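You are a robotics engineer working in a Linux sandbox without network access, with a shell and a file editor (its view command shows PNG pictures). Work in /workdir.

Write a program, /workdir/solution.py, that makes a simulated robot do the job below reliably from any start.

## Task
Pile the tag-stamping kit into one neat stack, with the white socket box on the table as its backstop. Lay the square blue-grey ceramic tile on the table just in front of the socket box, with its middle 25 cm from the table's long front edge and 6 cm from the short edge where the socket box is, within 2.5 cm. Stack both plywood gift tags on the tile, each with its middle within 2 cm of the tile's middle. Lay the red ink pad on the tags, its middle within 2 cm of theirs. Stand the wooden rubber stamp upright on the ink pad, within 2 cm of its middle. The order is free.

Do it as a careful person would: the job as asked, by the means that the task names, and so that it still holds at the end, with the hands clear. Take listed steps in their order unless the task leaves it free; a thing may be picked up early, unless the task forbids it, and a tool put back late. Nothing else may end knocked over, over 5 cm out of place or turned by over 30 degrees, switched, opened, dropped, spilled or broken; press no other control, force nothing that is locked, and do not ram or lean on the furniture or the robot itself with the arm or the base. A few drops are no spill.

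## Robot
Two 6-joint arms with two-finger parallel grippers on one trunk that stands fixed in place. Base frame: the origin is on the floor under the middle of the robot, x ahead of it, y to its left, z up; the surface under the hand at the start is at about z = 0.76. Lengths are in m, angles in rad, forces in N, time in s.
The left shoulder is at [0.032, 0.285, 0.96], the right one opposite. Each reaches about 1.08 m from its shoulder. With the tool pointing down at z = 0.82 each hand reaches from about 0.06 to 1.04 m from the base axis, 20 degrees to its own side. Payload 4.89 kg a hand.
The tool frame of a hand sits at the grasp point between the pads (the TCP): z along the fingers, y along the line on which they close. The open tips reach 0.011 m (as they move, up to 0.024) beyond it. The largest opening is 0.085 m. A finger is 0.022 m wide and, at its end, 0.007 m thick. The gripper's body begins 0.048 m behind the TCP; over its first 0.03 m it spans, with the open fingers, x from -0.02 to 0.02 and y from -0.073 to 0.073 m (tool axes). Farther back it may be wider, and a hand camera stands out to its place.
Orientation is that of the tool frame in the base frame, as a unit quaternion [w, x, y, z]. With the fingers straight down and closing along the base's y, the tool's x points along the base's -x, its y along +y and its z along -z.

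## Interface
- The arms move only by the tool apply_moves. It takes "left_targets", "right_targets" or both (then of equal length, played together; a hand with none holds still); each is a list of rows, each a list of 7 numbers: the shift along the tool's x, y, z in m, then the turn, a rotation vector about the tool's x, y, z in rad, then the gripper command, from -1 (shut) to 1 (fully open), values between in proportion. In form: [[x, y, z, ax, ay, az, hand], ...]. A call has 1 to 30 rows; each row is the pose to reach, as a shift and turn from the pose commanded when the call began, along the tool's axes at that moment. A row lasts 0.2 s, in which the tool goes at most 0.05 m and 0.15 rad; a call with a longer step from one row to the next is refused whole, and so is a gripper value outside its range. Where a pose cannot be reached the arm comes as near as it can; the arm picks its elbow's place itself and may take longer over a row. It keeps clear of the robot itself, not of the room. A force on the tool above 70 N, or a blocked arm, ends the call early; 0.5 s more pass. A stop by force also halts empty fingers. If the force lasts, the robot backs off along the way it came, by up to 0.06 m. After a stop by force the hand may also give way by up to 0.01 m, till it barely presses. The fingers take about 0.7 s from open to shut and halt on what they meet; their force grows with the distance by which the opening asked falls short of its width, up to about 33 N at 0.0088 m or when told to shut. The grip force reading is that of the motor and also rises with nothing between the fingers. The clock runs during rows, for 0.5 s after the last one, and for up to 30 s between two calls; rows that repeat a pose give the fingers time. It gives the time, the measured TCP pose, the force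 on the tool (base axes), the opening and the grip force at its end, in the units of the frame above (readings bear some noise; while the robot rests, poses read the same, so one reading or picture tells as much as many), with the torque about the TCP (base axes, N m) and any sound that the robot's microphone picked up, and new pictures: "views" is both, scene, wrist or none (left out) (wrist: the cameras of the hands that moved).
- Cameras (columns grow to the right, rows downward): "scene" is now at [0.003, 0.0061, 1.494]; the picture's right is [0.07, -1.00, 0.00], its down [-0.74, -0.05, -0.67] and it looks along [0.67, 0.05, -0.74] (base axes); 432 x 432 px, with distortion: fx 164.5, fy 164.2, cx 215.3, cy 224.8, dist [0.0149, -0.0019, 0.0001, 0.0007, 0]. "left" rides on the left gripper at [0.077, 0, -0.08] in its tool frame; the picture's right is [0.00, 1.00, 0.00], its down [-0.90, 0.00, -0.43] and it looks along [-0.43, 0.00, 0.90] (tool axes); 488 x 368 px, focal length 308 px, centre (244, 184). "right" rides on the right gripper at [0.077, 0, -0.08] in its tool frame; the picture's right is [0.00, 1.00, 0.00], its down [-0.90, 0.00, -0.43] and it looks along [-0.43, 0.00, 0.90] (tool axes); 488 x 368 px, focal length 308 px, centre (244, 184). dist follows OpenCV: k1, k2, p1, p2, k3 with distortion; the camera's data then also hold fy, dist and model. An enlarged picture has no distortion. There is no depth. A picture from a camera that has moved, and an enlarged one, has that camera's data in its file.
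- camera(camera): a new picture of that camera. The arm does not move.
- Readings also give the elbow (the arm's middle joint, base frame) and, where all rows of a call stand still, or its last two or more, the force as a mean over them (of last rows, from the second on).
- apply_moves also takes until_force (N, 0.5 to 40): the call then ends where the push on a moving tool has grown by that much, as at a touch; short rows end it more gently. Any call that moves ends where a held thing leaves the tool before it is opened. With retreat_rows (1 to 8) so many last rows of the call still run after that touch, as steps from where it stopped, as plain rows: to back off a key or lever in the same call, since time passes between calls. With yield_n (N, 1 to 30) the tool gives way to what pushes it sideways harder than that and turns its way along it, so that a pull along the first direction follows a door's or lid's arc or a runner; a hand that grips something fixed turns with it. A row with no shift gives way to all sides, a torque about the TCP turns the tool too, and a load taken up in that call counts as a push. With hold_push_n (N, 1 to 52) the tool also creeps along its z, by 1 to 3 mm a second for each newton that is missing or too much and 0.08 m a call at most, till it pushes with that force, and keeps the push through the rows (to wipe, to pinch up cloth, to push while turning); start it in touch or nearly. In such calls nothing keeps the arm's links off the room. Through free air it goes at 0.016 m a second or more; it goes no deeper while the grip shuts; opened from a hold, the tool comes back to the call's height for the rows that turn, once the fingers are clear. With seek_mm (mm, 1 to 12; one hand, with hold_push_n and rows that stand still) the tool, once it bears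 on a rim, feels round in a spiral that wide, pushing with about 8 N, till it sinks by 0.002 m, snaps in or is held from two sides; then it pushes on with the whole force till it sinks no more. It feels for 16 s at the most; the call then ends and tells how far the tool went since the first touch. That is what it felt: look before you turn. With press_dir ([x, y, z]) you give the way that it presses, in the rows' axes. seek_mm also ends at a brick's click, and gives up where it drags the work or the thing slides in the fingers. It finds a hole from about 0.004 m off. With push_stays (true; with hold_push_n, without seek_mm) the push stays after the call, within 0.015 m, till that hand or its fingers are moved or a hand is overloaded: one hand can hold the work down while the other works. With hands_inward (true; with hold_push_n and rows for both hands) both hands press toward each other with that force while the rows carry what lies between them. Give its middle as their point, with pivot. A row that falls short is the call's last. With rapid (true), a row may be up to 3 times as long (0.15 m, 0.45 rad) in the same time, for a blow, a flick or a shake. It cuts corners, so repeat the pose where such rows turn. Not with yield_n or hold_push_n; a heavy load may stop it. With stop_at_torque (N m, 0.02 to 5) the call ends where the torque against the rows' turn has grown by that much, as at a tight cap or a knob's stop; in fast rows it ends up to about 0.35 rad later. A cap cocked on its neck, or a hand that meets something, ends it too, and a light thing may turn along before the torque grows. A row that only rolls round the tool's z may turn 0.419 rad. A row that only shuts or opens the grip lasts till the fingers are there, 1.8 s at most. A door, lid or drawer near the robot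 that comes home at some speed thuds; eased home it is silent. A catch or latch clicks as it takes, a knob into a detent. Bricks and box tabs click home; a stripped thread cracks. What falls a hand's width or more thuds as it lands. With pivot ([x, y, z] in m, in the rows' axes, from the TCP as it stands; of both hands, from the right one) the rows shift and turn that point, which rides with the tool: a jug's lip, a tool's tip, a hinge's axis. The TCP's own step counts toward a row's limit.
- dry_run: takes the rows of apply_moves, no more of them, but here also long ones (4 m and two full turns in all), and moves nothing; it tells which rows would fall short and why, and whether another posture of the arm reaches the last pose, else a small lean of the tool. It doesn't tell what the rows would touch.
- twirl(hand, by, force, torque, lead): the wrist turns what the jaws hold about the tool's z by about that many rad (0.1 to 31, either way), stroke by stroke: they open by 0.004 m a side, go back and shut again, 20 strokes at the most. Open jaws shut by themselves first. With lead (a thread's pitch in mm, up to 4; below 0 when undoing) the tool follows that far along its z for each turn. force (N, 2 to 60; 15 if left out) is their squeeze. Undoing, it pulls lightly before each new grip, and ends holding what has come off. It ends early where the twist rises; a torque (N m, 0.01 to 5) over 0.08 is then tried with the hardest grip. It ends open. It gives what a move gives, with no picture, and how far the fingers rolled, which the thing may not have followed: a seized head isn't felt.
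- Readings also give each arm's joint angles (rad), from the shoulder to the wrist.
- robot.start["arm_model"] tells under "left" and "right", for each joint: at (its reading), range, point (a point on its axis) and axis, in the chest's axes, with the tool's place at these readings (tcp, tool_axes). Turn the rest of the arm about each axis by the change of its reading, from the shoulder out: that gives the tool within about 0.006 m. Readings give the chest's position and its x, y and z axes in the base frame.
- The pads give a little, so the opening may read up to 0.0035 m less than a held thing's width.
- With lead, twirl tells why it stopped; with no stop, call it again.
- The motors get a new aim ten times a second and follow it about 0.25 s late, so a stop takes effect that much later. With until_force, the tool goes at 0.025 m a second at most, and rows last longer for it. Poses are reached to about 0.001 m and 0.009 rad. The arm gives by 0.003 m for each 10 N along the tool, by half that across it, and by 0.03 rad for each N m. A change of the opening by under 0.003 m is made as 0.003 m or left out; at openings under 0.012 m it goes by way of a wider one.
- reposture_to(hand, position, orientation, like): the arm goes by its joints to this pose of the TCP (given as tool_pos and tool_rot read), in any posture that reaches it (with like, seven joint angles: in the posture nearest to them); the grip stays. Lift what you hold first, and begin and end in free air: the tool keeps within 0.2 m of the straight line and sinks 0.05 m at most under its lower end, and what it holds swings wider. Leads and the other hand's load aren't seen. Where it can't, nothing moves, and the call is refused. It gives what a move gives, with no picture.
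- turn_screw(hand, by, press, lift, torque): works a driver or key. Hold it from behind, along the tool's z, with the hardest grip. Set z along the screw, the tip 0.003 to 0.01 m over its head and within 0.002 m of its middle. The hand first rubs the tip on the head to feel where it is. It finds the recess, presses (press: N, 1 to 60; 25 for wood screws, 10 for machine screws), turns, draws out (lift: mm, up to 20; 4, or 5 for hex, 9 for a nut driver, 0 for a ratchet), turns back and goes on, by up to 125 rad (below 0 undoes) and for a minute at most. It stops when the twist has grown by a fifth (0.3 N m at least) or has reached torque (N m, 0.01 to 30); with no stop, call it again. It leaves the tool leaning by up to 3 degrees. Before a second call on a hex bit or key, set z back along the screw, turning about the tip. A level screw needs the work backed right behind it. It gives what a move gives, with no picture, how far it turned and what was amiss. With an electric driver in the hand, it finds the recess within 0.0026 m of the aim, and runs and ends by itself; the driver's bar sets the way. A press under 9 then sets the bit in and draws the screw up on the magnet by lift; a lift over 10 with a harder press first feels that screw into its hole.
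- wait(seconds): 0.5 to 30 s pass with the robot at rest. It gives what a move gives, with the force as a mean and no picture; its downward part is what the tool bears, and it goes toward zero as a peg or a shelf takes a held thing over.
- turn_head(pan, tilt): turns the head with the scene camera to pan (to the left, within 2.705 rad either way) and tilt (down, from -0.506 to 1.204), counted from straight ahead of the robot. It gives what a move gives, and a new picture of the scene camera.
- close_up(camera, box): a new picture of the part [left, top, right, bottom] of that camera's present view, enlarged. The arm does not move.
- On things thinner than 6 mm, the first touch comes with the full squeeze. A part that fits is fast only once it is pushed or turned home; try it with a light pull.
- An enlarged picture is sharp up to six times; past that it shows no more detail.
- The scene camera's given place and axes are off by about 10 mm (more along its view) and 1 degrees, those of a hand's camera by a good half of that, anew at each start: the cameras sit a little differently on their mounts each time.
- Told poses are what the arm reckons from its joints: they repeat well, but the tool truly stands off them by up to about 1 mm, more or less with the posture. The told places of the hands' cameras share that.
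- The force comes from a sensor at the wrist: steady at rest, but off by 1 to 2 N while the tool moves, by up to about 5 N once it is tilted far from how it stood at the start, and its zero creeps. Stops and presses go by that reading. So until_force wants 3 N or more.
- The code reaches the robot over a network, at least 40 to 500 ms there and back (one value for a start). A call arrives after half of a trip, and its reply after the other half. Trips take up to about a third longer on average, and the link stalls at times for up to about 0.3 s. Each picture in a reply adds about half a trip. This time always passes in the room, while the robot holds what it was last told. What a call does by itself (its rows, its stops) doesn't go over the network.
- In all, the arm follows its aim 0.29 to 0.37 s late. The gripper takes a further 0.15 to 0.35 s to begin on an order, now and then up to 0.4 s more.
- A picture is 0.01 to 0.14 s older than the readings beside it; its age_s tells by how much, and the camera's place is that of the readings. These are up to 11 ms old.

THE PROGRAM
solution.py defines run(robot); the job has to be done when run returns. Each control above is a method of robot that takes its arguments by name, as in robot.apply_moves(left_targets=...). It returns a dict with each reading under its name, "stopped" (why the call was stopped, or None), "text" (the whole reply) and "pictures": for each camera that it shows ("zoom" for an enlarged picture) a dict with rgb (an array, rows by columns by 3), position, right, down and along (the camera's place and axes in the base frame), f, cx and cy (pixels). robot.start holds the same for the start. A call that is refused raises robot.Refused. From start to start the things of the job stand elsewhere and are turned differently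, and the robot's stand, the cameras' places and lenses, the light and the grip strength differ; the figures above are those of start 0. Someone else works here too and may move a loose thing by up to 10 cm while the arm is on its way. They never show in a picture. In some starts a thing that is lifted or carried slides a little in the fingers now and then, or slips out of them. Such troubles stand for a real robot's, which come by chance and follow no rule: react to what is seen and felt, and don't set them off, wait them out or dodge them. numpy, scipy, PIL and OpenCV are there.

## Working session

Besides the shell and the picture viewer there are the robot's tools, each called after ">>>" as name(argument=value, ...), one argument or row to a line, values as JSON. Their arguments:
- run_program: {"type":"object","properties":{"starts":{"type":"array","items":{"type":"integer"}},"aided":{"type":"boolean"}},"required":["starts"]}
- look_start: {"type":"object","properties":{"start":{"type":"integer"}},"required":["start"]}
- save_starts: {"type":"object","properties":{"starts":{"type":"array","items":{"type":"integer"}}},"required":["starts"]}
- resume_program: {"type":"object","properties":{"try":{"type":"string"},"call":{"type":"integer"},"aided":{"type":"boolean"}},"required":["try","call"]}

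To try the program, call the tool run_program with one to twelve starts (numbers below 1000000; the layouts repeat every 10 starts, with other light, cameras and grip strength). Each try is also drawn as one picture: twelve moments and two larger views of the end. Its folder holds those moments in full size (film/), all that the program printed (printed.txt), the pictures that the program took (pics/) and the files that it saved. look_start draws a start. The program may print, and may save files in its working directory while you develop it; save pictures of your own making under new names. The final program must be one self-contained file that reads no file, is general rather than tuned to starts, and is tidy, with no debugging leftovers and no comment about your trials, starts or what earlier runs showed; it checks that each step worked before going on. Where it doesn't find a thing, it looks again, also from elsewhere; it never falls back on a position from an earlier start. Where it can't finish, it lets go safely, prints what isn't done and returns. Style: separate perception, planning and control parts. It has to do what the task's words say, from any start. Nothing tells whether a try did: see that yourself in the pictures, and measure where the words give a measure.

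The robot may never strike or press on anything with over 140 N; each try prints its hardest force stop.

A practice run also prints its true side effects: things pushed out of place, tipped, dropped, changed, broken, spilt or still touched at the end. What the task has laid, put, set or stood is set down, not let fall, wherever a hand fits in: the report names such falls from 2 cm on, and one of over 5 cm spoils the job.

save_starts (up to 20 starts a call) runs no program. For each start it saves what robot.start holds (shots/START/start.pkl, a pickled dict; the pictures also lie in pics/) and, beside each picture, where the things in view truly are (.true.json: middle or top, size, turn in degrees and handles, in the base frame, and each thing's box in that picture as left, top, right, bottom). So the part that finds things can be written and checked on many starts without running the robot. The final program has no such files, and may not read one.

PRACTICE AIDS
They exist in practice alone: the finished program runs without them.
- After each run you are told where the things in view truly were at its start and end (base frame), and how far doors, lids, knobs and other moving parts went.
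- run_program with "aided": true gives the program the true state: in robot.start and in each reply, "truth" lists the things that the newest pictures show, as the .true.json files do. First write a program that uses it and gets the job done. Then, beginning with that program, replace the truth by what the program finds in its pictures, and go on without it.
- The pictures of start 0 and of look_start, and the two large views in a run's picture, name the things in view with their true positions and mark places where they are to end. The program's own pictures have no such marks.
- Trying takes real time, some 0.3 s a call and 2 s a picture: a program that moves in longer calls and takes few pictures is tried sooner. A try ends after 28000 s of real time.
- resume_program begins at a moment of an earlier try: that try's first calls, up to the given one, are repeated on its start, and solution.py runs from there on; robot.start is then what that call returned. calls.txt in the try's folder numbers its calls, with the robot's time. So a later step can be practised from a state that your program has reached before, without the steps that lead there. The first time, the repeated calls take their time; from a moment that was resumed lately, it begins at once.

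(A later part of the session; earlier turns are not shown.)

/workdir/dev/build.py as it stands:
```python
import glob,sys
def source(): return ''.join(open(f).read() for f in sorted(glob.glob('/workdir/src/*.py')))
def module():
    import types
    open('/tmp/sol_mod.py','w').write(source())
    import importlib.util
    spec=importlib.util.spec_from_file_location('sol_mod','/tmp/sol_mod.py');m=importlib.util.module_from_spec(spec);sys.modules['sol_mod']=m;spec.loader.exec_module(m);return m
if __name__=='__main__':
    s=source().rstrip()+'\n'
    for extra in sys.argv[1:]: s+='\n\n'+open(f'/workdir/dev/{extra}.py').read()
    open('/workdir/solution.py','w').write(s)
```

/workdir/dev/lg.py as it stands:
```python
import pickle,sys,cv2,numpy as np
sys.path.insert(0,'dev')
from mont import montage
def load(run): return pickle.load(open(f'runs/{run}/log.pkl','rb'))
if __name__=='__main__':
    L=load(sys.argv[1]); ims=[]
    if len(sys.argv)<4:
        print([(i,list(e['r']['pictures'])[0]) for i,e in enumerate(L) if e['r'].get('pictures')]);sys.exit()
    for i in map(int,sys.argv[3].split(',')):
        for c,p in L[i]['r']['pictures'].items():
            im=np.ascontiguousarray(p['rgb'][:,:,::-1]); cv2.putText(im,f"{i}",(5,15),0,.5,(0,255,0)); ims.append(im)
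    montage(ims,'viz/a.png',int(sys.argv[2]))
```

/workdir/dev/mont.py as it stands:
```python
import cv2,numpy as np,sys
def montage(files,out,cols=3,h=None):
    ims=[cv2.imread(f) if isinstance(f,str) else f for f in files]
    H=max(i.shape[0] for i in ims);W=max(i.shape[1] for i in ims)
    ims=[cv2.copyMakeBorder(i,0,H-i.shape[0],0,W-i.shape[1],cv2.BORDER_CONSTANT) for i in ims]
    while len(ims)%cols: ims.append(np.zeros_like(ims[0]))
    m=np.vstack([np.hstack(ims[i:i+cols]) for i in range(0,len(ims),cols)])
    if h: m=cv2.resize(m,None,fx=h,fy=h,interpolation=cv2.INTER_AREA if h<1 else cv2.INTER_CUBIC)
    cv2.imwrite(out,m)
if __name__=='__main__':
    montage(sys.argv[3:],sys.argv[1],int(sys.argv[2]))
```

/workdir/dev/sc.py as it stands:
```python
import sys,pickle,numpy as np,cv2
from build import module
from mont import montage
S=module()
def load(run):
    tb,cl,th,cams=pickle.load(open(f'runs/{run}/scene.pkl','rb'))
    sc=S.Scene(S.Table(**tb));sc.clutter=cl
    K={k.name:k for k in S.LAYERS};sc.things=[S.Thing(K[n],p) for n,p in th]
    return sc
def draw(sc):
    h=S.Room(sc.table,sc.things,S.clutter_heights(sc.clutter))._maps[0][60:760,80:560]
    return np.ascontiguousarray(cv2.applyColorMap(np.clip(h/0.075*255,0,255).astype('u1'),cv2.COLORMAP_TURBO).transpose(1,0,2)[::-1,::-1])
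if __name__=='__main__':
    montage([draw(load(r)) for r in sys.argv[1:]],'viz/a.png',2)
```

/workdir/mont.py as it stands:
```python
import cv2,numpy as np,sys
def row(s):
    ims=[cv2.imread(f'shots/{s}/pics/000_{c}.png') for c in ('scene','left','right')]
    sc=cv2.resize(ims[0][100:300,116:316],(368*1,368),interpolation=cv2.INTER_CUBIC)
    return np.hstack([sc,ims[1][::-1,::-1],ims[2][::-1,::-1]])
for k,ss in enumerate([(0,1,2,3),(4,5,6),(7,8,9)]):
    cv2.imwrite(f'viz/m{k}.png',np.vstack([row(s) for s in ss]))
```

View /workdir/runs/008_start0/film.png

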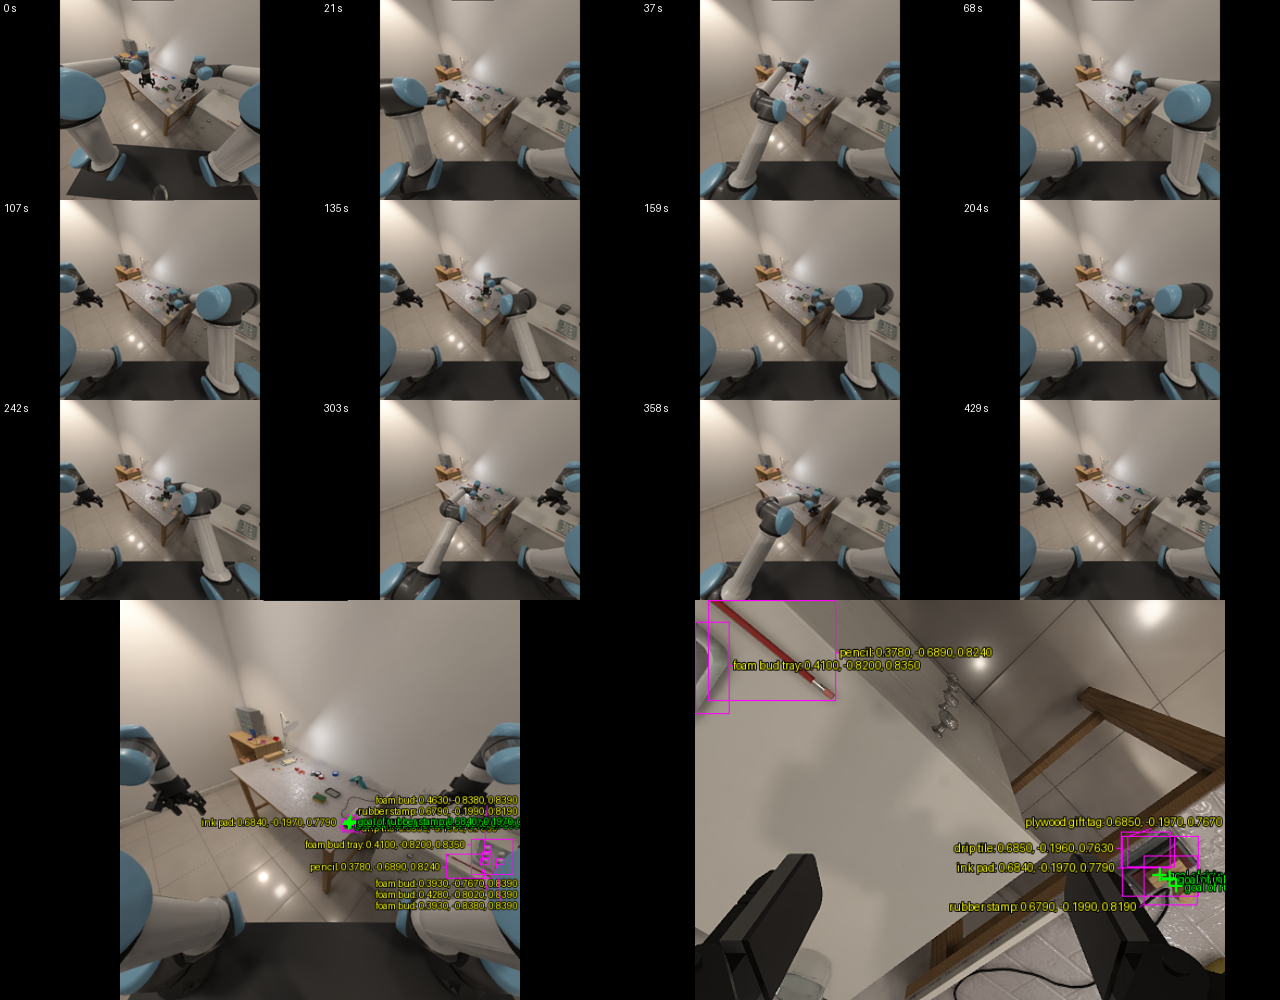

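>>> run_program(
  starts=[1,3,5,7,8,9],
  aided=true,
)

```text
start 1: the program ran to its end; ended at 324 s after 141 calls; force stops 0; side effects: none; picture: runs/009_start1/film.png
truly, at the start (base frame, m): drip tile middle [0.815, 0.09, 0.763], turned -135.0 degrees; craft table top top [1.354, 0.202, 0.76], turned -135.0 degrees; plywood gift tag middle [0.836, -0.025, 0.761], turned -135.0 degrees; plywood gift tag middle [0.729, -0.043, 0.761], turned -135.0 degrees; ink pad middle [1.064, 0.189, 0.767], turned -135.0 degrees; rubber stamp middle [0.929, 0.066, 0.792], turned -135.0 degrees; glue gun plug middle [0.863, -0.226, 0.803], turned -135.0 degrees
truly, at the end (base frame, m): drip tile middle [0.79, -0.159, 0.763], turned 135.0 degrees; craft table top top [1.354, 0.202, 0.76], turned -135.0 degrees; plywood gift tag middle [0.79, -0.16, 0.77], turned 135.0 degrees; plywood gift tag middle [0.791, -0.16, 0.767], turned 135.0 degrees; ink pad middle [0.79, -0.159, 0.779], turned 135.0 degrees; rubber stamp middle [0.79, -0.163, 0.819], turned 135.0 degrees; pencil middle [0.484, -0.654, 0.824], turned -132.0 degrees; foam bud middle [0.499, -0.732, 0.839], turned -135.0 degrees; foam bud middle [0.463, -0.767, 0.839], turned -135.0 degrees; foam bud middle [0.534, -0.767, 0.839], turned -135.0 degrees; foam bud tray middle [0.516, -0.785, 0.835], turned -135.0 degrees; foam bud middle [0.499, -0.803, 0.839], turned -135.0 degrees; foam bud middle [0.569, -0.803, 0.839], turned -135.0 degrees; foam bud middle [0.534, -0.838, 0.839], turned -135.0 degrees
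truly, parts that move: loaded glue stick slides from 0 (shut) to 62 (open) mm: 0 at the start, 0 to 0 on the way, 0 at the end
survey z 0.7603 site [0.047 0.243] corner [ 0.5869 -0.0213] tile(0.240 0.083 0.003) e[ 1 -1  0],-0 t0 |  tag(0.173 0.179 0.001) e[ 0 -1  1],0 t0 |  tag(0.085 0.117 0.001) e[ 1 -1  1],0 t0 |  pad(0.486 0.190 0.007) e[ 1 -1  1],-0 t0 | tamp(0.304 0.180 0.032) e[0 0 1],-0 t0
  #31 tile e[1 1 0],0 t0 |  tag e[1 0 1],-0 t0
#32 carry right tile (0.242 0.083 0.003) h45 l0 o85 off-0 -> STACK+0(0.047 0.243 0.003) h-45 z0.016
  #38 in hand [-1.1  0.7  1.5] -0.0 e[ 2 -1 -1],0 t1
  down dz 0.7
  #46 tile e[1 0 0],0 t0 |  tag e[1 0 1],0 t0 |  tag MOVED 5 to (0.090 0.117 0.001) e[4 3 1],0 t0
  #49 tile e[ 1 -1  0],0 t0 |  tag e[0 0 1],0 t0 |  tag MOVED 5 to (0.086 0.116 0.001) e[0 0 1],0 t0
#50 carry right gift tag (0.086 0.116 0.001) h45 l0 o68 off-0 -> STACK+0(0.047 0.243 0.007) h-45 z0.018
  #56 in hand [-0.   0.7 -0.6] 0.0 e[1 0 1],1 t0
  down dz -0.1
  #64 tile e[ 1 -1  0],0 t0 |  tag e[1 0 1],0 t0 |  tag e[1 0 1],0 t0
  #67  tag e[0 0 1],0 t0 | tamp e[0 1 1],-0 t0
#68 carry right gift tag (0.174 0.179 0.001) h45 l0 o68 off0 -> STACK+0(0.047 0.242 0.010) h-45 z0.021
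  #74 in hand [-0.4  0.7 -0.5] 0.0 e[1 0 1],0 t0
  down dz 0.2
  #82 tile e[1 0 0],0 t0 |  tag e[1 0 1],0 t0
  #87  pad e[ 0 -2  1],-0 t0
#88 carry left ink pad (0.486 0.190 0.007) h-155 l-45 o85 off-7 -> (0.180 0.190 0.007) h-155 z0.042
  #94 in hand [ 1.  -3.1  1.1] -2.0 e[ 1 -1  1],-0 t1
  down dz 1.0
  #99  pad e[ 0 -1  1],-1 t0 | tamp e[ 0 -1  1],1 t0
  #104  pad e[1 1 1],-0 t0 | tamp e[0 1 1],0 t0
#105 carry right ink pad (0.183 0.189 0.007) h45 l0 o78 off0 -> STACK-10(0.047 0.243 0.019) h-45 z0.024
  #111 in hand [-0.5  0.8  0.4] -0.0 e[ 2 -1  0],0 t0
  down dz 0.2
  #119  pad e[ 2 -1  1],0 t0
  #123 tamp e[-1 -1  1],-0 t0
#124 carry left stamp (0.303 0.180 0.032) h45 l15 o44 off1 -> STACK+0(0.044 0.241 0.059) h-45 z0.039
  #130 in hand [-0.5 -0.6  0.4] 0.0 e[-1  0  0],-0 t0
  down dz 0.2
  #138  pad e[ 0 -1  1],0 t0 | tamp e[-1  1  1],-0 t0
The kit is stacked.
calls 142 cpu 38

start 3: the program ran to its end; ended at 357 s after 143 calls; force stops 0; side effects: none; picture: runs/009_start3/film.png
truly, at the start (base frame, m): drip tile middle [0.846, 0.099, 0.763], turned 135.0 degrees; craft table top top [1.319, 0.166, 0.76], turned -135.0 degrees; plywood gift tag middle [0.725, -0.128, 0.761], turned -135.0 degrees; plywood gift tag middle [0.661, -0.009, 0.761], turned -135.0 degrees; ink pad middle [0.808, -0.052, 0.767], turned -135.0 degrees; rubber stamp middle [0.911, 0.069, 0.792], turned -135.0 degrees; glue gun plug middle [0.827, -0.261, 0.803], turned -135.0 degrees
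truly, at the end (base frame, m): drip tile middle [0.757, -0.196, 0.763], turned -45.0 degrees; craft table top top [1.319, 0.166, 0.76], turned -135.0 degrees; plywood gift tag middle [0.757, -0.194, 0.767], turned 135.0 degrees; ink pad middle [0.756, -0.193, 0.779], turned 135.0 degrees; rubber stamp middle [0.745, -0.202, 0.819], turned 117.0 degrees; pencil middle [0.449, -0.689, 0.824], turned -132.0 degrees; foam bud middle [0.463, -0.767, 0.839], turned -135.0 degrees; foam bud middle [0.499, -0.802, 0.839], turned -135.0 degrees; foam bud tray middle [0.481, -0.82, 0.835], turned -135.0 degrees; foam bud middle [0.534, -0.838, 0.839], turned -135.0 degrees
truly, parts that move: glue gun switch turns from -12 (shut) to 12 (open) degrees: 12 at the start, 12 to 12 on the way, 12 at the end
survey z 0.7601 site [0.047 0.243] corner [ 0.5501 -0.0567] tile(0.319 0.099 0.003) e[-1  0  0],-0 t0 |  tag(0.072 0.174 0.001) e[-1  0  1],0 t0 |  tag(0.111 0.045 0.001) e[-1  0  1],0 t0 |  pad(0.184 0.179 0.007) e[-1  0  1],0 t0 | tamp(0.343 0.166 0.032) e[-1  1  1],-1 t0
  #32  tag e[0 0 1],0 t0 |  tag e[0 0 1],-0 t0 |  pad e[1 1 1],0 t0
#33 carry right gift tag (0.073 0.175 0.001) h45 l0 o68 off0 -> (0.220 0.070 0.001) h-45 z0.028
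  #40 in hand [-0.5 -1.6 -0.6] 0.0 e[-1 -1  1],1 t1
  down dz 0.5
  #45 tile e[0 0 0],0 t0 |  tag e[-1 -1  1],0 t0 |  tag e[-1 -1  1],0 t0 |  pad e[-1 -2  1],-0 t0
  #49 tile e[-1  0  0],0 t0 |  tag e[-1  0  1],0 t0 | tamp e[-4  3  1],1 t0
#50 carry left tile (0.319 0.099 0.003) h-45 l-5 o85 off-0 -> STACK+0(0.047 0.243 0.003) h135 z0.028
  #57 in hand [-3.2  0.9  1.1] -0.0 e[-2  1 -2],0 t1
  down dz -0.3
  #65 tile e[-1  0  0],0 t0 |  tag e[-2 -1  1],0 t0 |  pad e[-2  0  1],0 t0
  #70  tag e[0 0 1],0 t0 |  tag e[ 0 -1  1],0 t0
#71 carry right gift tag (0.112 0.046 0.001) h45 l0 o68 off0 -> STACK+0(0.047 0.244 0.007) h-45 z0.018
  #77 in hand [-0.  -1.2 -1.4] 0.0 e[ 0 -1  2],0 t0
  down dz 0.2
  #85 tile e[ 0 -1  0],0 t0 |  tag e[-1 -1  1],0 t0 |  pad e[0 1 1],0 t0
  #88  tag e[-1 -1  1],0 t0 |  pad e[-1 -3  1],-0 t0
#89 carry right gift tag (0.220 0.070 0.001) h-45 l0 o68 off0 -> STACK+0(0.047 0.245 0.010) h-45 z0.021
  #95 in hand [-0.1 -1.2 -1.4] 0.0 e[-1 -1  2],0 t0
  down dz 0.2
  #103 tile e[ 0 -1  0],0 t0 |  tag e[-2  1  1],-0 t0 |  pad e[0 0 1],0 t0
  #106  pad e[ 0 -1  1],0 t0
#107 carry right ink pad (0.185 0.180 0.007) h45 l0 o78 off0 -> STACK-11(0.047 0.243 0.019) h-45 z0.024
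  #113 in hand [-0.6 -1.   0. ] 0.0 e[ 0 -2  1],-0 t1
  down dz 0.9
  #121  pad e[-1 -1  1],0 t0
  #125 tamp e[-2  0  1],0 t0
#126 carry left stamp (0.342 0.166 0.032) h45 l5 o44 off0 -> STACK+0(0.044 0.237 0.059) h-45 z0.039
  #132 in hand [-1.2  2.5  5.1] 18.0 e[ 2  1 -6],18 t0
  down dz -0.5
  #140  pad e[-1  0  1],0 t0 | tamp MOVED 8 to (0.035 0.238 0.059) e[-1  2  1],1 t0
The kit is stacked.
calls 144 cpu 40

start 5: the program ran to its end; ended at 294 s after 139 calls; force stops 0; side effects: none; picture: runs/009_start5/film.png
truly, at the start (base frame, m): drip tile middle [0.743, 0.021, 0.763], turned -135.0 degrees; craft table top top [1.283, 0.131, 0.76], turned -135.0 degrees; plywood gift tag middle [0.689, -0.115, 0.761], turned -135.0 degrees; plywood gift tag middle [0.602, -0.075, 0.761], turned -135.0 degrees; ink pad middle [0.823, 0.106, 0.767], turned -135.0 degrees; rubber stamp middle [0.907, -0.111, 0.792], turned -135.0 degrees; glue gun plug middle [0.792, -0.297, 0.803], turned -135.0 degrees; glue gun cord middle [0.944, -0.348, 0.768]
truly, at the end (base frame, m): drip tile middle [0.72, -0.229, 0.763], turned 135.0 degrees; craft table top top [1.283, 0.131, 0.76], turned -135.0 degrees; plywood gift tag middle [0.72, -0.23, 0.767], turned 135.0 degrees; ink pad middle [0.72, -0.229, 0.779], turned 135.0 degrees; rubber stamp middle [0.907, -0.111, 0.792], turned -135.0 degrees; pencil middle [0.414, -0.725, 0.824], turned -132.0 degrees; foam bud middle [0.428, -0.802, 0.839], turned -135.0 degrees; foam bud tray middle [0.446, -0.856, 0.835], turned -135.0 degrees
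truly, parts that move: glue gun switch turns from -12 (shut) to 12 (open) degrees: 12 at the start, 12 to 12 on the way, 12 at the end
survey z 0.7598 site [0.047 0.243] corner [ 0.5136 -0.092 ] tile(0.242 0.082 0.003) e[-1  0  0],0 t0 |  tag(0.107 0.140 0.001) e[-1  0  0],0 t0 |  tag(0.073 0.050 0.001) e[-1  0  0],0 t0 |  pad(0.359 0.077 0.007) e[-1  2  0],0 t0 | tamp(0.265 0.291 0.032) e[0 1 0],-1 t0
  #31  tag e[ 0 -1  0],0 t0 |  tag e[-2  0  0],0 t0
#32 carry right gift tag (0.107 0.141 0.001) h45 l0 o68 off-0 -> (0.180 0.190 0.001) h45 z0.016
  #38 in hand [ 0.8 -0.1 -1.6] -0.0 e[-1 -1  1],0 t1
  down dz 0.4
  #43 tile e[0 1 0],1 t0 |  tag e[-1 -1  0],-0 t0 |  tag e[-2 -1  0],1 t0 | tamp e[-1 -1  0],-1 t0
  #46 tile e[ 0 -1  0],0 t0 |  tag e[ 0 -1  0],-0 t0 |  pad e[1 2 0],0 t0
#47 carry right tile (0.241 0.083 0.003) h45 l0 o85 off0 -> STACK+0(0.047 0.243 0.003) h-45 z0.016
  #53 in hand [-1.3 -1.2  0.4] -0.0 e[-1 -1  0],0 t0
  down dz -0.1
  #61 tile e[-1  0  0],-0 t0 |  tag e[-2  1  0],-0 t0
  #64  tag e[-1 -1  0],-0 t0
#65 carry right gift tag (0.181 0.189 0.001) h45 l0 o68 off0 -> STACK+0(0.047 0.242 0.007) h-45 z0.018
  #71 in hand [-0.5 -1.2 -1.4] 0.0 e[-2  0  2],0 t1
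  down dz 0.5
  #79 tile e[-1  0  0],-0 t0 |  tag e[-2  1  0],1 t0
  #82  tag e[ 0 -1  0],0 t0
#83 carry right gift tag (0.074 0.051 0.001) h45 l0 o68 off0 -> STACK+0(0.047 0.242 0.010) h-45 z0.021
  #89 in hand [ 0.7 -1.7 -1.8] 1.0 e[-3  0  2],-0 t0
  down dz 0.3
  #97 tile e[-1 -1  0],-0 t0 |  tag e[-4  1  0],0 t0
  #100  pad e[0 0 0],0 t0
#101 carry right ink pad (0.358 0.079 0.007) h45 l5 o78 off0 -> STACK-16(0.048 0.243 0.019) h-45 z0.024
  #107 in hand [-1.1 -1.2 -0.8] 0.0 e[-1 -1  1],0 t0
  down dz -0.4
  #115  pad e[-2 -1  0],0 t0
  #118  tag MOVED 8 to (0.055 0.238 0.010) e[-1  9  0],1 t0
  #135 tamp e[1 1 0],-2 t0
  #137 tamp e[0 1 0],-0 t0
Stopped because the next layer cannot be found or reached. Not on the stack: stamp.
calls 140 cpu 32

start 7: the program ran to its end; ended at 324 s after 142 calls; force stops 0; side effects: none; picture: runs/009_start7/film.png
truly, at the start (base frame, m): drip tile middle [0.841, 0.064, 0.763], turned -135.0 degrees; craft table top top [1.354, 0.202, 0.76], turned -135.0 degrees; plywood gift tag middle [0.868, -0.039, 0.761], turned -135.0 degrees; plywood gift tag middle [0.679, 0.009, 0.761], turned -135.0 degrees; ink pad middle [1.017, 0.287, 0.767], turned -135.0 degrees; rubber stamp middle [0.783, -0.065, 0.792], turned -135.0 degrees; glue gun plug middle [0.863, -0.226, 0.803], turned -135.0 degrees
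truly, at the end (base frame, m): drip tile middle [0.79, -0.159, 0.763], turned 45.0 degrees; craft table top top [1.354, 0.202, 0.76], turned -135.0 degrees; plywood gift tag middle [0.791, -0.161, 0.767], turned 135.0 degrees; plywood gift tag middle [0.791, -0.16, 0.77], turned 135.0 degrees; ink pad middle [0.792, -0.161, 0.779], turned 135.0 degrees; rubber stamp middle [0.786, -0.159, 0.819], turned -45.0 degrees; pencil middle [0.484, -0.654, 0.824], turned -132.0 degrees; foam bud middle [0.499, -0.732, 0.839], turned -135.0 degrees; foam bud middle [0.463, -0.767, 0.839], turned -135.0 degrees; foam bud middle [0.534, -0.767, 0.839], turned -135.0 degrees; foam bud tray middle [0.516, -0.785, 0.835], turned -135.0 degrees; foam bud middle [0.499, -0.802, 0.839], turned -135.0 degrees; foam bud middle [0.569, -0.802, 0.839], turned -135.0 degrees; foam bud middle [0.534, -0.838, 0.839], turned -135.0 degrees
truly, parts that move: loaded glue stick slides from 0 (shut) to 62 (open) mm: 0 at the start, 0 to 0 on the way, 0 at the end
survey z 0.7601 site [0.047 0.243] corner [ 0.587  -0.0205] tile(0.241 0.121 0.003) e[2 0 0],-0 t0 |  tag(0.186 0.213 0.001) e[ 1 -1  1],0 t0 |  tag(0.086 0.045 0.001) e[1 0 1],0 t0 |  pad(0.523 0.087 0.007) e[2 0 1],0 t0 | tamp(0.109 0.171 0.032) e[2 0 1],-0 t0
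  #32 tile e[ 1 -2  0],-0 t0 |  tag e[ 1 -2  1],-0 t0 |  tag e[ 0 -2  1],-0 t0 | tamp e[ 1 -2  1],-1 t0
#33 carry left stamp (0.107 0.172 0.032) h44 l0 o44 off0 -> (0.340 0.050 0.032) h44 z0.016
  #39 in hand [-2.3 -1.6  4.7] 0.0 e[ 2  0 -5],-1 t0
  down dz -0.3
  #44 tile e[ 1 -2  0],0 t0 | tamp e[ 1 -1  1],-1 t0
  #47 tile e[1 0 0],0 t0 |  tag e[1 0 1],-0 t0 | tamp e[0 0 1],-1 t0
#48 carry left tile (0.240 0.120 0.003) h-45 l-5 o85 off-0 -> STACK+0(0.047 0.243 0.003) h135 z0.016
  #55 in hand [ 1.2 -1.   1.5] -0.0 e[ 1  0 -2],-0 t0
  down dz -0.0
  #63 tile e[ 2 -1  0],-0 t0 |  tag e[ 2 -1  1],0 t0 |  tag e[ 1 -1  1],-0 t0
  #68  tag e[1 1 1],-0 t0
#69 carry right gift tag (0.188 0.212 0.001) h45 l0 o68 off0 -> STACK+0(0.047 0.243 0.007) h-45 z0.018
  #75 in hand [ 0.8  1.6 -0.8] -1.0 e[2 1 1],0 t0
  down dz 0.4
  #83 tile e[2 0 0],-0 t0 |  tag e[1 1 1],-0 t0
  #86  tag e[0 1 1],-0 t0
#87 carry right gift tag (0.087 0.043 0.001) h45 l0 o68 off-0 -> STACK+0(0.048 0.243 0.010) h-45 z0.021
  #93 in hand [ 0.8  1.8 -1.2] -0.0 e[2 2 1],-0 t0
  down dz 0.2
  #101 tile e[2 0 0],-0 t0 |  tag e[1 0 1],-0 t0
  #105  pad e[1 0 1],0 t0
#106 carry left ink pad (0.522 0.086 0.007) h45 l25 o78 off3 -> STACK-11(0.047 0.243 0.019) h-45 z0.024
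  #113 in hand: not found e[ 1  0 -1],-0 t0
  down dz -1.0
  #121  pad e[ 1 -1  1],-0 t0
  #124 tamp e[ 1 -1  1],-1 t0
#125 carry left stamp (0.337 0.050 0.032) h44 l-5 o44 off-0 -> STACK+0(0.045 0.241 0.059) h135 z0.039
  #131 in hand [ 2.7 -1.7  0.2] -1.0 e[ 4 -1 -1],-1 t0
  down dz -0.5
  #139  pad e[2 0 1],-0 t0 | tamp e[ 2 -1  1],2 t0
  #142 tamp MOVED 6 to (0.044 0.235 0.059) e[-2  3  1],0 t0
The kit is stacked.
calls 143 cpu 38

start 8: the program ran to its end; ended at 391 s after 185 calls; force stops 0; side effects: none; picture: runs/009_start8/film.png
truly, at the start (base frame, m): drip tile middle [0.824, 0.081, 0.763], turned -135.0 degrees; craft table top top [1.354, 0.202, 0.76], turned -135.0 degrees; plywood gift tag middle [0.89, -0.018, 0.761], turned -135.0 degrees; plywood gift tag middle [0.707, -0.001, 0.761], turned -135.0 degrees; ink pad middle [0.912, 0.181, 0.767], turned -135.0 degrees; rubber stamp middle [0.769, -0.097, 0.792], turned -135.0 degrees; glue gun plug middle [0.863, -0.226, 0.803], turned -135.0 degrees; pencil middle [0.484, -0.654, 0.824], turned -132.0 degrees
truly, at the end (base frame, m): drip tile middle [0.79, -0.158, 0.763], turned 135.0 degrees; craft table top top [1.354, 0.202, 0.76], turned -135.0 degrees; plywood gift tag middle [0.79, -0.158, 0.767], turned 134.0 degrees; plywood gift tag middle [0.793, -0.16, 0.77], turned 135.0 degrees; ink pad middle [0.793, -0.159, 0.779], turned -45.0 degrees; rubber stamp middle [0.79, -0.169, 0.819], turned 130.0 degrees; pencil middle [0.484, -0.654, 0.824], turned -132.0 degrees; foam bud middle [0.499, -0.732, 0.839], turned -135.0 degrees; foam bud middle [0.463, -0.767, 0.839], turned -135.0 degrees; foam bud middle [0.534, -0.767, 0.839], turned -135.0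 degrees; foam bud tray middle [0.516, -0.785, 0.835], turned -135.0 degrees; foam bud middle [0.499, -0.802, 0.839], turned -135.0 degrees; foam bud middle [0.569, -0.802, 0.839], turned -135.0 degrees; foam bud middle [0.534, -0.838, 0.839], turned -135.0 degrees
truly, parts that move: glue gun switch turns from -12 (shut) to 12 (open) degrees: 12 at the start, 12 to 12 on the way, 12 at the end
0.095 0.003) h45 l0 o85 off0 -> STACK+0(0.047 0.243 0.003) h-45 z0.016
  #58 in hand [-1.8 -0.7  1.3] -0.0 e[ 1 -1 -1],1 t1
  down dz 0.2
  #66 tile e[0 0 0],0 t0 |  tag e[0 1 1],0 t0
  #69  tag e[0 1 1],0 t0
#70 carry right gift tag (0.217 0.212 0.001) h45 l5 o68 off0 -> STACK+0(0.047 0.240 0.007) h-45 z0.018
  #74 STOP stopped in row 2 (right hand): the held thing left the tool; the commanded pose is now the measured one
Setback: the jaws stopped at 0.038 m instead of 0.050 m
  #77  tag MOVED 10 to (0.218 0.203 0.001) e[-1  0  1],0 t0
  #80  tag e[0 0 1],0 t0
#81 carry right gift tag (0.218 0.203 0.001) h45 l5 o68 off0 -> STACK+0(0.047 0.240 0.007) h-45 z0.018
  #85 STOP stopped in row 2 (right hand): the held thing left the tool; the commanded pose is now the measured one
Setback: the jaws stopped at 0.038 m instead of 0.050 m
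  #88  tag MOVED 12 to (0.220 0.215 0.001) e[0 0 1],1 t0
  #92  tag e[ 0 -1  1],1 t0
#93 carry right gift tag (0.219 0.215 0.001) h-134 l-5 o68 off-0 -> STACK+0(0.047 0.240 0.007) h135 z0.018
  #101 in hand [ 0.9  1.1 -0.5] 0.0 e[-1 -1  2],0 t0
  down dz 0.7
  #109 tile e[0 0 0],0 t0 |  tag e[0 0 1],1 t0 |  tag e[-2  0  1],1 t0
  #112  tag e[0 0 1],0 t0
#113 carry right gift tag (0.100 0.071 0.001) h45 l0 o68 off0 -> STACK+0(0.047 0.240 0.010) h-45 z0.021
  #118 STOP stopped in row 10 (right hand): the held thing left the tool; the commanded pose is now the measured one
Setback: the load slipped out of the fingers
  #121 tile e[ 2 -2  0],0 t0 |  tag e[1 0 1],1 t0 |  tag MOVED 8 to (0.099 0.071 0.001) e[0 0 1],1 t0
  #124  tag e[0 0 1],1 t0
#125 carry right gift tag (0.099 0.071 0.001) h17 l0 o68 off0 -> STACK+0(0.047 0.243 0.010) h-45 z0.021
  #131 in hand [-2.  -0.5 -0.5] 1.0 e[0 0 1],0 t1
  down dz 0.7
  #139 tile e[0 0 0],0 t0 |  tag e[-3  2  1],-0 t0
  #143  pad e[-1  1  1],0 t0 | tamp e[-3 -1  1],2 t0
#144 carry left ink pad (0.373 0.087 0.007) h45 l-5 o78 off-0 -> STACK-11(0.047 0.240 0.019) h135 z0.024
  #150 in hand [-2.1  1.3  0.9] 0.0 e[-2  0 -1],0 t0
  down dz -0.1
  #158  pad e[-2  0  1],0 t0
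  #161 tamp e[-2 -1  1],1 t0
#162 carry left stamp (0.477 0.050 0.032) h45 l5 o44 off0 -> STACK+0(0.044 0.237 0.059) h-45 z0.039
  #169 in hand [ 2.8  1.6 10.4] 5.0 e[ -1   3 -10],6 t0
  down dz -0.1
  #178  pad e[-1  0  1],0 t0 | tamp MOVED 4 to (0.041 0.249 0.052) e[ 2  1 -7],11 t0
  #182 tamp MOVED 9 to (0.038 0.245 0.059) e[-3  2  1],-5 t0
  #183  pad e[0 0 1],0 t0 | tamp e[-1  1  1],-1 t0
The kit is stacked.
calls 186 cpu 46

start 9: the program ran to its end; ended at 452 s after 173 calls; force stops 0; side effects: none; picture: runs/009_start9/film.png
truly, at the start (base frame, m): drip tile middle [0.779, 0.055, 0.763], turned -135.0 degrees; craft table top top [1.319, 0.166, 0.76], turned -135.0 degrees; plywood gift tag middle [0.723, -0.134, 0.761], turned -135.0 degrees; plywood gift tag middle [0.67, -0.1, 0.761], turned -135.0 degrees; ink pad middle [1.091, 0.26, 0.767], turned -135.0 degrees; rubber stamp middle [0.752, -0.033, 0.792], turned -135.0 degrees; glue gun plug middle [0.827, -0.262, 0.803], turned -135.0 degrees
truly, at the end (base frame, m): drip tile middle [0.754, -0.195, 0.763], turned 135.0 degrees; craft table top top [1.319, 0.166, 0.76], turned -135.0 degrees; plywood gift tag middle [0.753, -0.195, 0.767], turned 135.0 degrees; plywood gift tag middle [0.755, -0.196, 0.77], turned 135.0 degrees; ink pad middle [0.753, -0.197, 0.779], turned 135.0 degrees; rubber stamp middle [0.75, -0.195, 0.819], turned 136.0 degrees; pencil middle [0.449, -0.689, 0.824], turned -132.0 degrees; foam bud middle [0.463, -0.767, 0.839], turned -135.0 degrees; foam bud middle [0.428, -0.803, 0.839], turned -135.0 degrees; foam bud middle [0.499, -0.803, 0.839], turned -135.0 degrees; foam bud tray middle [0.481, -0.82, 0.835], turned -135.0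 degrees; foam bud middle [0.463, -0.838, 0.839], turned -135.0 degrees; foam bud middle [0.534, -0.838, 0.839], turned -135.0 degrees
truly, parts that move: loaded glue stick slides from 0 (shut) to 62 (open) mm: 0 at the start, 0 to 0 on the way, 0 at the end
l0 o68 off0 -> (0.180 0.210 0.001) h45 z0.028
Setback: a finger came down on something beside the gift tag
  #37  tag MOVED 83 to (0.150 0.176 0.001) e[0 2 0],0 t0 |  tag e[-1  1  0],0 t0 | tamp e[-2 -1  0],1 t0
  #40 tile e[1 2 0],0 t0 | tamp e[0 0 0],1 t0
#41 carry right tile (0.242 0.081 0.003) h45 l0 o85 off0 -> STACK+0(0.047 0.243 0.003) h-45 z0.090
  #48 in hand [-0.2  1.7  1.9] 0.0 e[ 3 -1 -2],0 t0
  down dz 0.9
  #56 tile e[1 1 0],-0 t0 |  tag e[1 2 0],0 t0
  #59 tile e[ 2 -1  0],-0 t0 |  tag e[1 1 0],0 t0 |  tag e[0 1 0],0 t0 | tamp e[0 1 0],-0 t0
#60 slide right gift tag (0.151 0.176 0.001) h-15 l0 o40 by [-0.     0.025  0.   ]
  #66 tile e[1 0 0],-0 t0 |  tag e[1 1 0],1 t0 | tamp e[0 1 0],-0 t0
  #69 tile e[0 1 0],-1 t0 |  tag e[1 1 0],1 t0 |  tag e[-1  2  0],0 t0 | tamp e[-1 -1  0],2 t0
#71 slide right gift tag (0.154 0.198 0.001) h-16 l0 o40 by [0.023 0.01  0.   ]
  #77 tile e[1 0 0],-0 t0 |  tag MOVED 5 to (0.171 0.209 0.001) e[0 1 0],0 t0 | tamp e[0 1 0],-1 t0
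  #80 tile e[0 1 0],-0 t0 |  tag e[0 1 0],-0 t0 | tamp e[-1  0  0],2 t0
#82 carry right gift tag (0.171 0.209 0.001) h43 l0 o59 off-0 -> STACK+0(0.046 0.240 0.007) h-45 z0.090
  #88 in hand [ 0.8  1.7 -0.8] 0.0 e[1 2 1],-0 t0
  down dz 0.4
  #96 tile e[2 1 0],-0 t0 |  tag e[1 1 0],0 t0 |  tag e[0 0 0],-0 t0
  #99 tile e[2 0 0],-1 t0 |  tag e[0 2 0],0 t0 |  tag e[0 2 0],0 t0 | tamp e[-1  1  0],0 t0
#100 carry right gift tag (0.054 0.113 0.001) h45 l0 o68 off0 -> STACK+0(0.047 0.242 0.010) h-45 z0.090
  #106 in hand [ 0.5  1.3 -0.4] -0.0 e[1 0 0],0 t0
  down dz 0.5
  #114 tile e[2 1 0],-0 t0 |  tag e[-1  3  0],0 t0
  #119  pad e[2 0 0],-0 t0
#120 carry left ink pad (0.607 0.161 0.007) h25 l40 o85 off-16 -> (0.260 0.150 0.007) h-65 z0.016
  #126 in hand [6.3 3.7 3.6] 5.0 e[ 2  5 -5],8 t2
  down dz 2.1
  #131  tag MOVED 8 to (0.043 0.247 0.010) e[ 2 -5  0],0 t0 |  pad MOVED 7 to (0.252 0.156 0.007) e[ 2 -1  0],0 t0 | tamp e[1 2 0],2 t0
  #136  pad e[2 0 0],0 t0 | tamp e[1 1 0],2 t0
#137 carry right ink pad (0.253 0.154 0.007) h-54 l0 o78 off0 -> STACK-10(0.044 0.243 0.019) h-45 z0.090
  #143 in hand [-0.9  1.6  0.2] 0.0 e[ 2  0 -1],0 t0
  down dz 0.0
  #151  pad e[1 1 0],-0 t0
  #154 tamp e[0 1 0],-0 t0
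#156 carry right stamp (0.159 0.124 0.032) h45 l0 o44 off0 -> STACK+0(0.040 0.242 0.059) h-45 z0.039
  #162 in hand [-8.3  0.  16.7] -2.0 e[  6  -6 -17],-2 t1
  down dz 0.3
  #171  pad e[1 0 0],-0 t0 | tamp MOVED 5 to (0.043 0.237 0.059) e[0 1 0],-1 t0
The kit is stacked.
calls 174 cpu 196
```

```bash
cd /workdir && python3 dev/sc.py 008_start0 008_start2 008_start4 009_start5 009_start9 009_start3
```

```text
(no output)
```

View /workdir/viz/a.png

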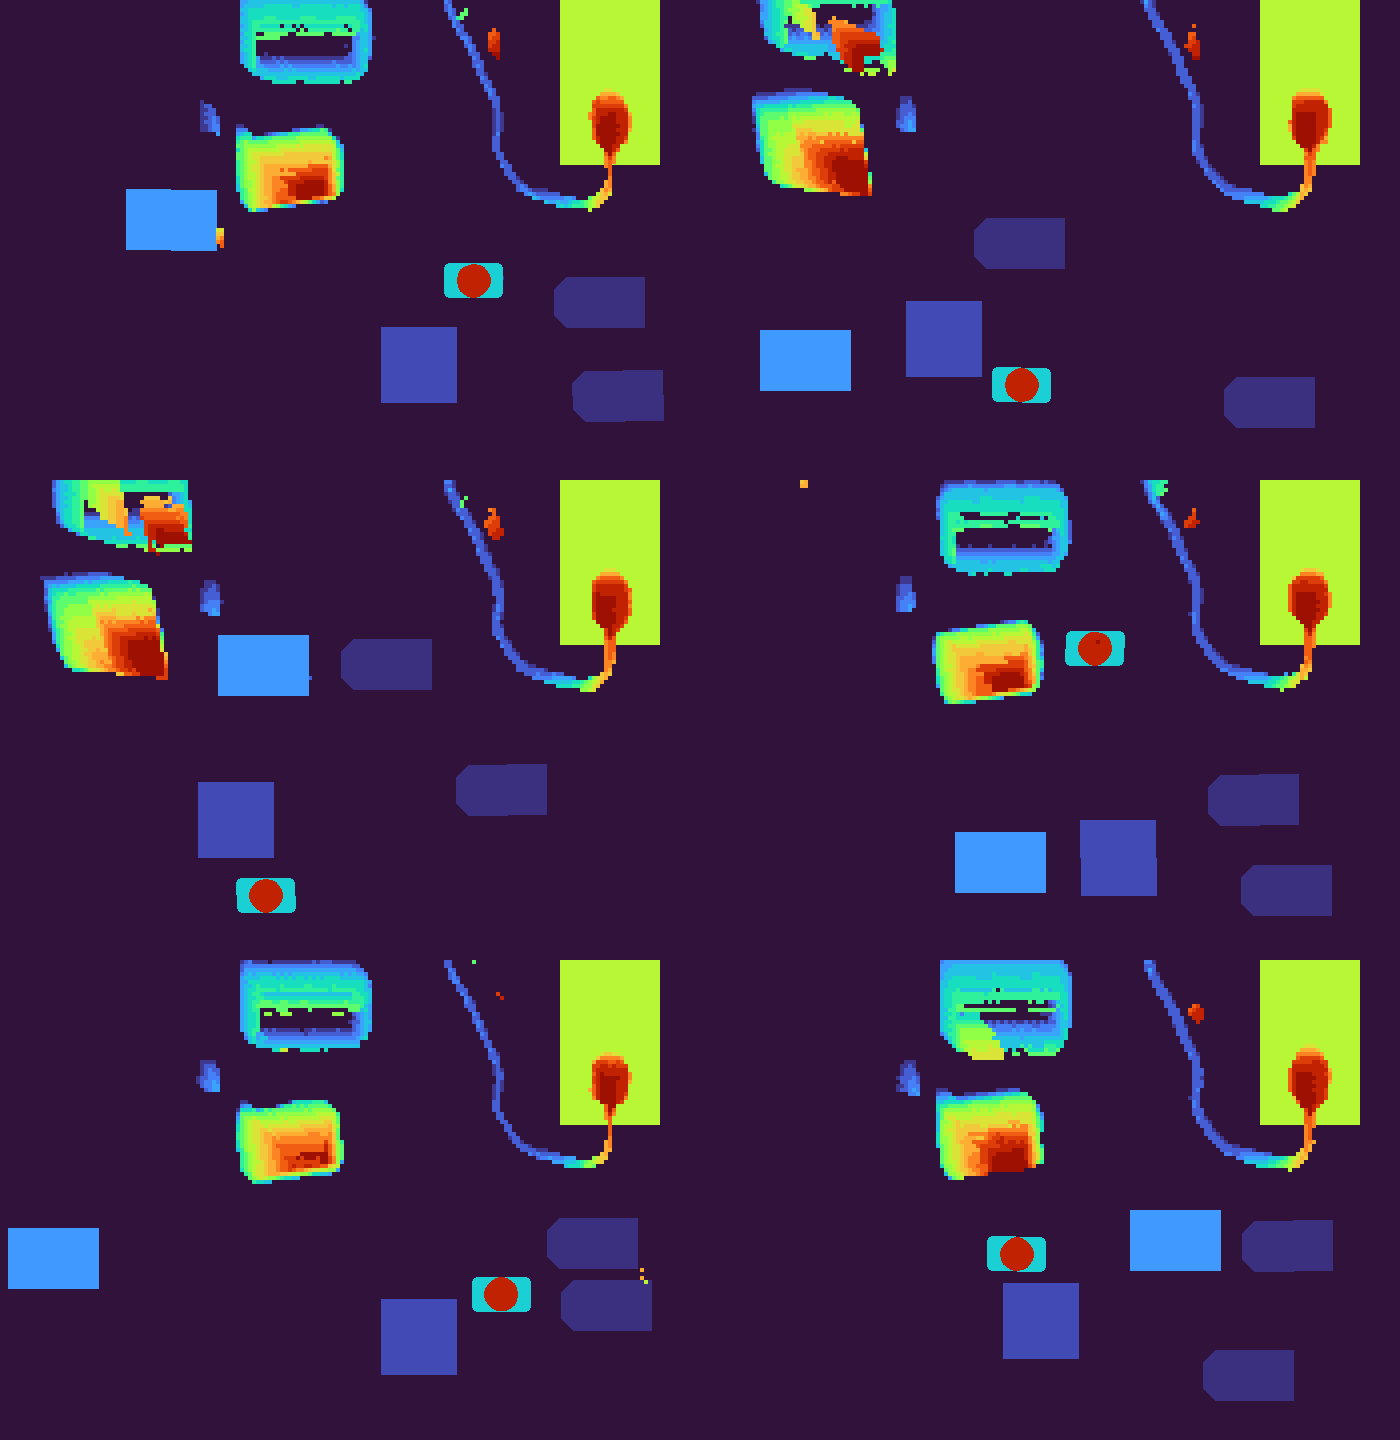

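```bash
cd /workdir && python3 dev/lg.py 009_start5 && python3 - <<'E'
import sys;sys.path.insert(0,'dev')
from lg import load
L=load('009_start5')
print([ (i,list(e['r']['pictures'])) for i,e in enumerate(L[:32]) if e['r'].get('pictures')])
E
```

```text
[(0, 'scene'), (3, 'scene'), (4, 'zoom'), (5, 'zoom'), (7, 'left'), (9, 'left'), (11, 'left'), (14, 'left'), (18, 'right'), (20, 'right'), (22, 'right'), (24, 'right'), (26, 'right'), (30, 'zoom'), (31, 'right'), (38, 'right'), (43, 'right'), (45, 'zoom'), (46, 'right'), (53, 'right'), (61, 'right'), (63, 'zoom'), (64, 'right'), (71, 'right'), (79, 'right'), (81, 'zoom'), (82, 'right'), (89, 'right'), (97, 'right'), (99, 'zoom'), (100, 'right'), (107, 'right'), (115, 'right'), (118, 'left'), (120, 'left'), (122, 'left'), (125, 'left'), (129, 'right'), (131, 'right'), (133, 'right'), (135, 'right'), (137, 'right')]
[(0, ['scene', 'right', 'left']), (3, ['scene']), (4, ['zoom']), (5, ['zoom']), (7, ['left']), (9, ['left']), (11, ['left']), (14, ['left']), (18, ['right']), (20, ['right']), (22, ['right']), (24, ['right']), (26, ['right']), (30, ['zoom']), (31, ['right'])]
```

```bash
cd /workdir && python3 dev/lg.py 009_start5 3 5,7,9,11,14,18,20,22,24,26,115,137
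```

```text
(no output)
```

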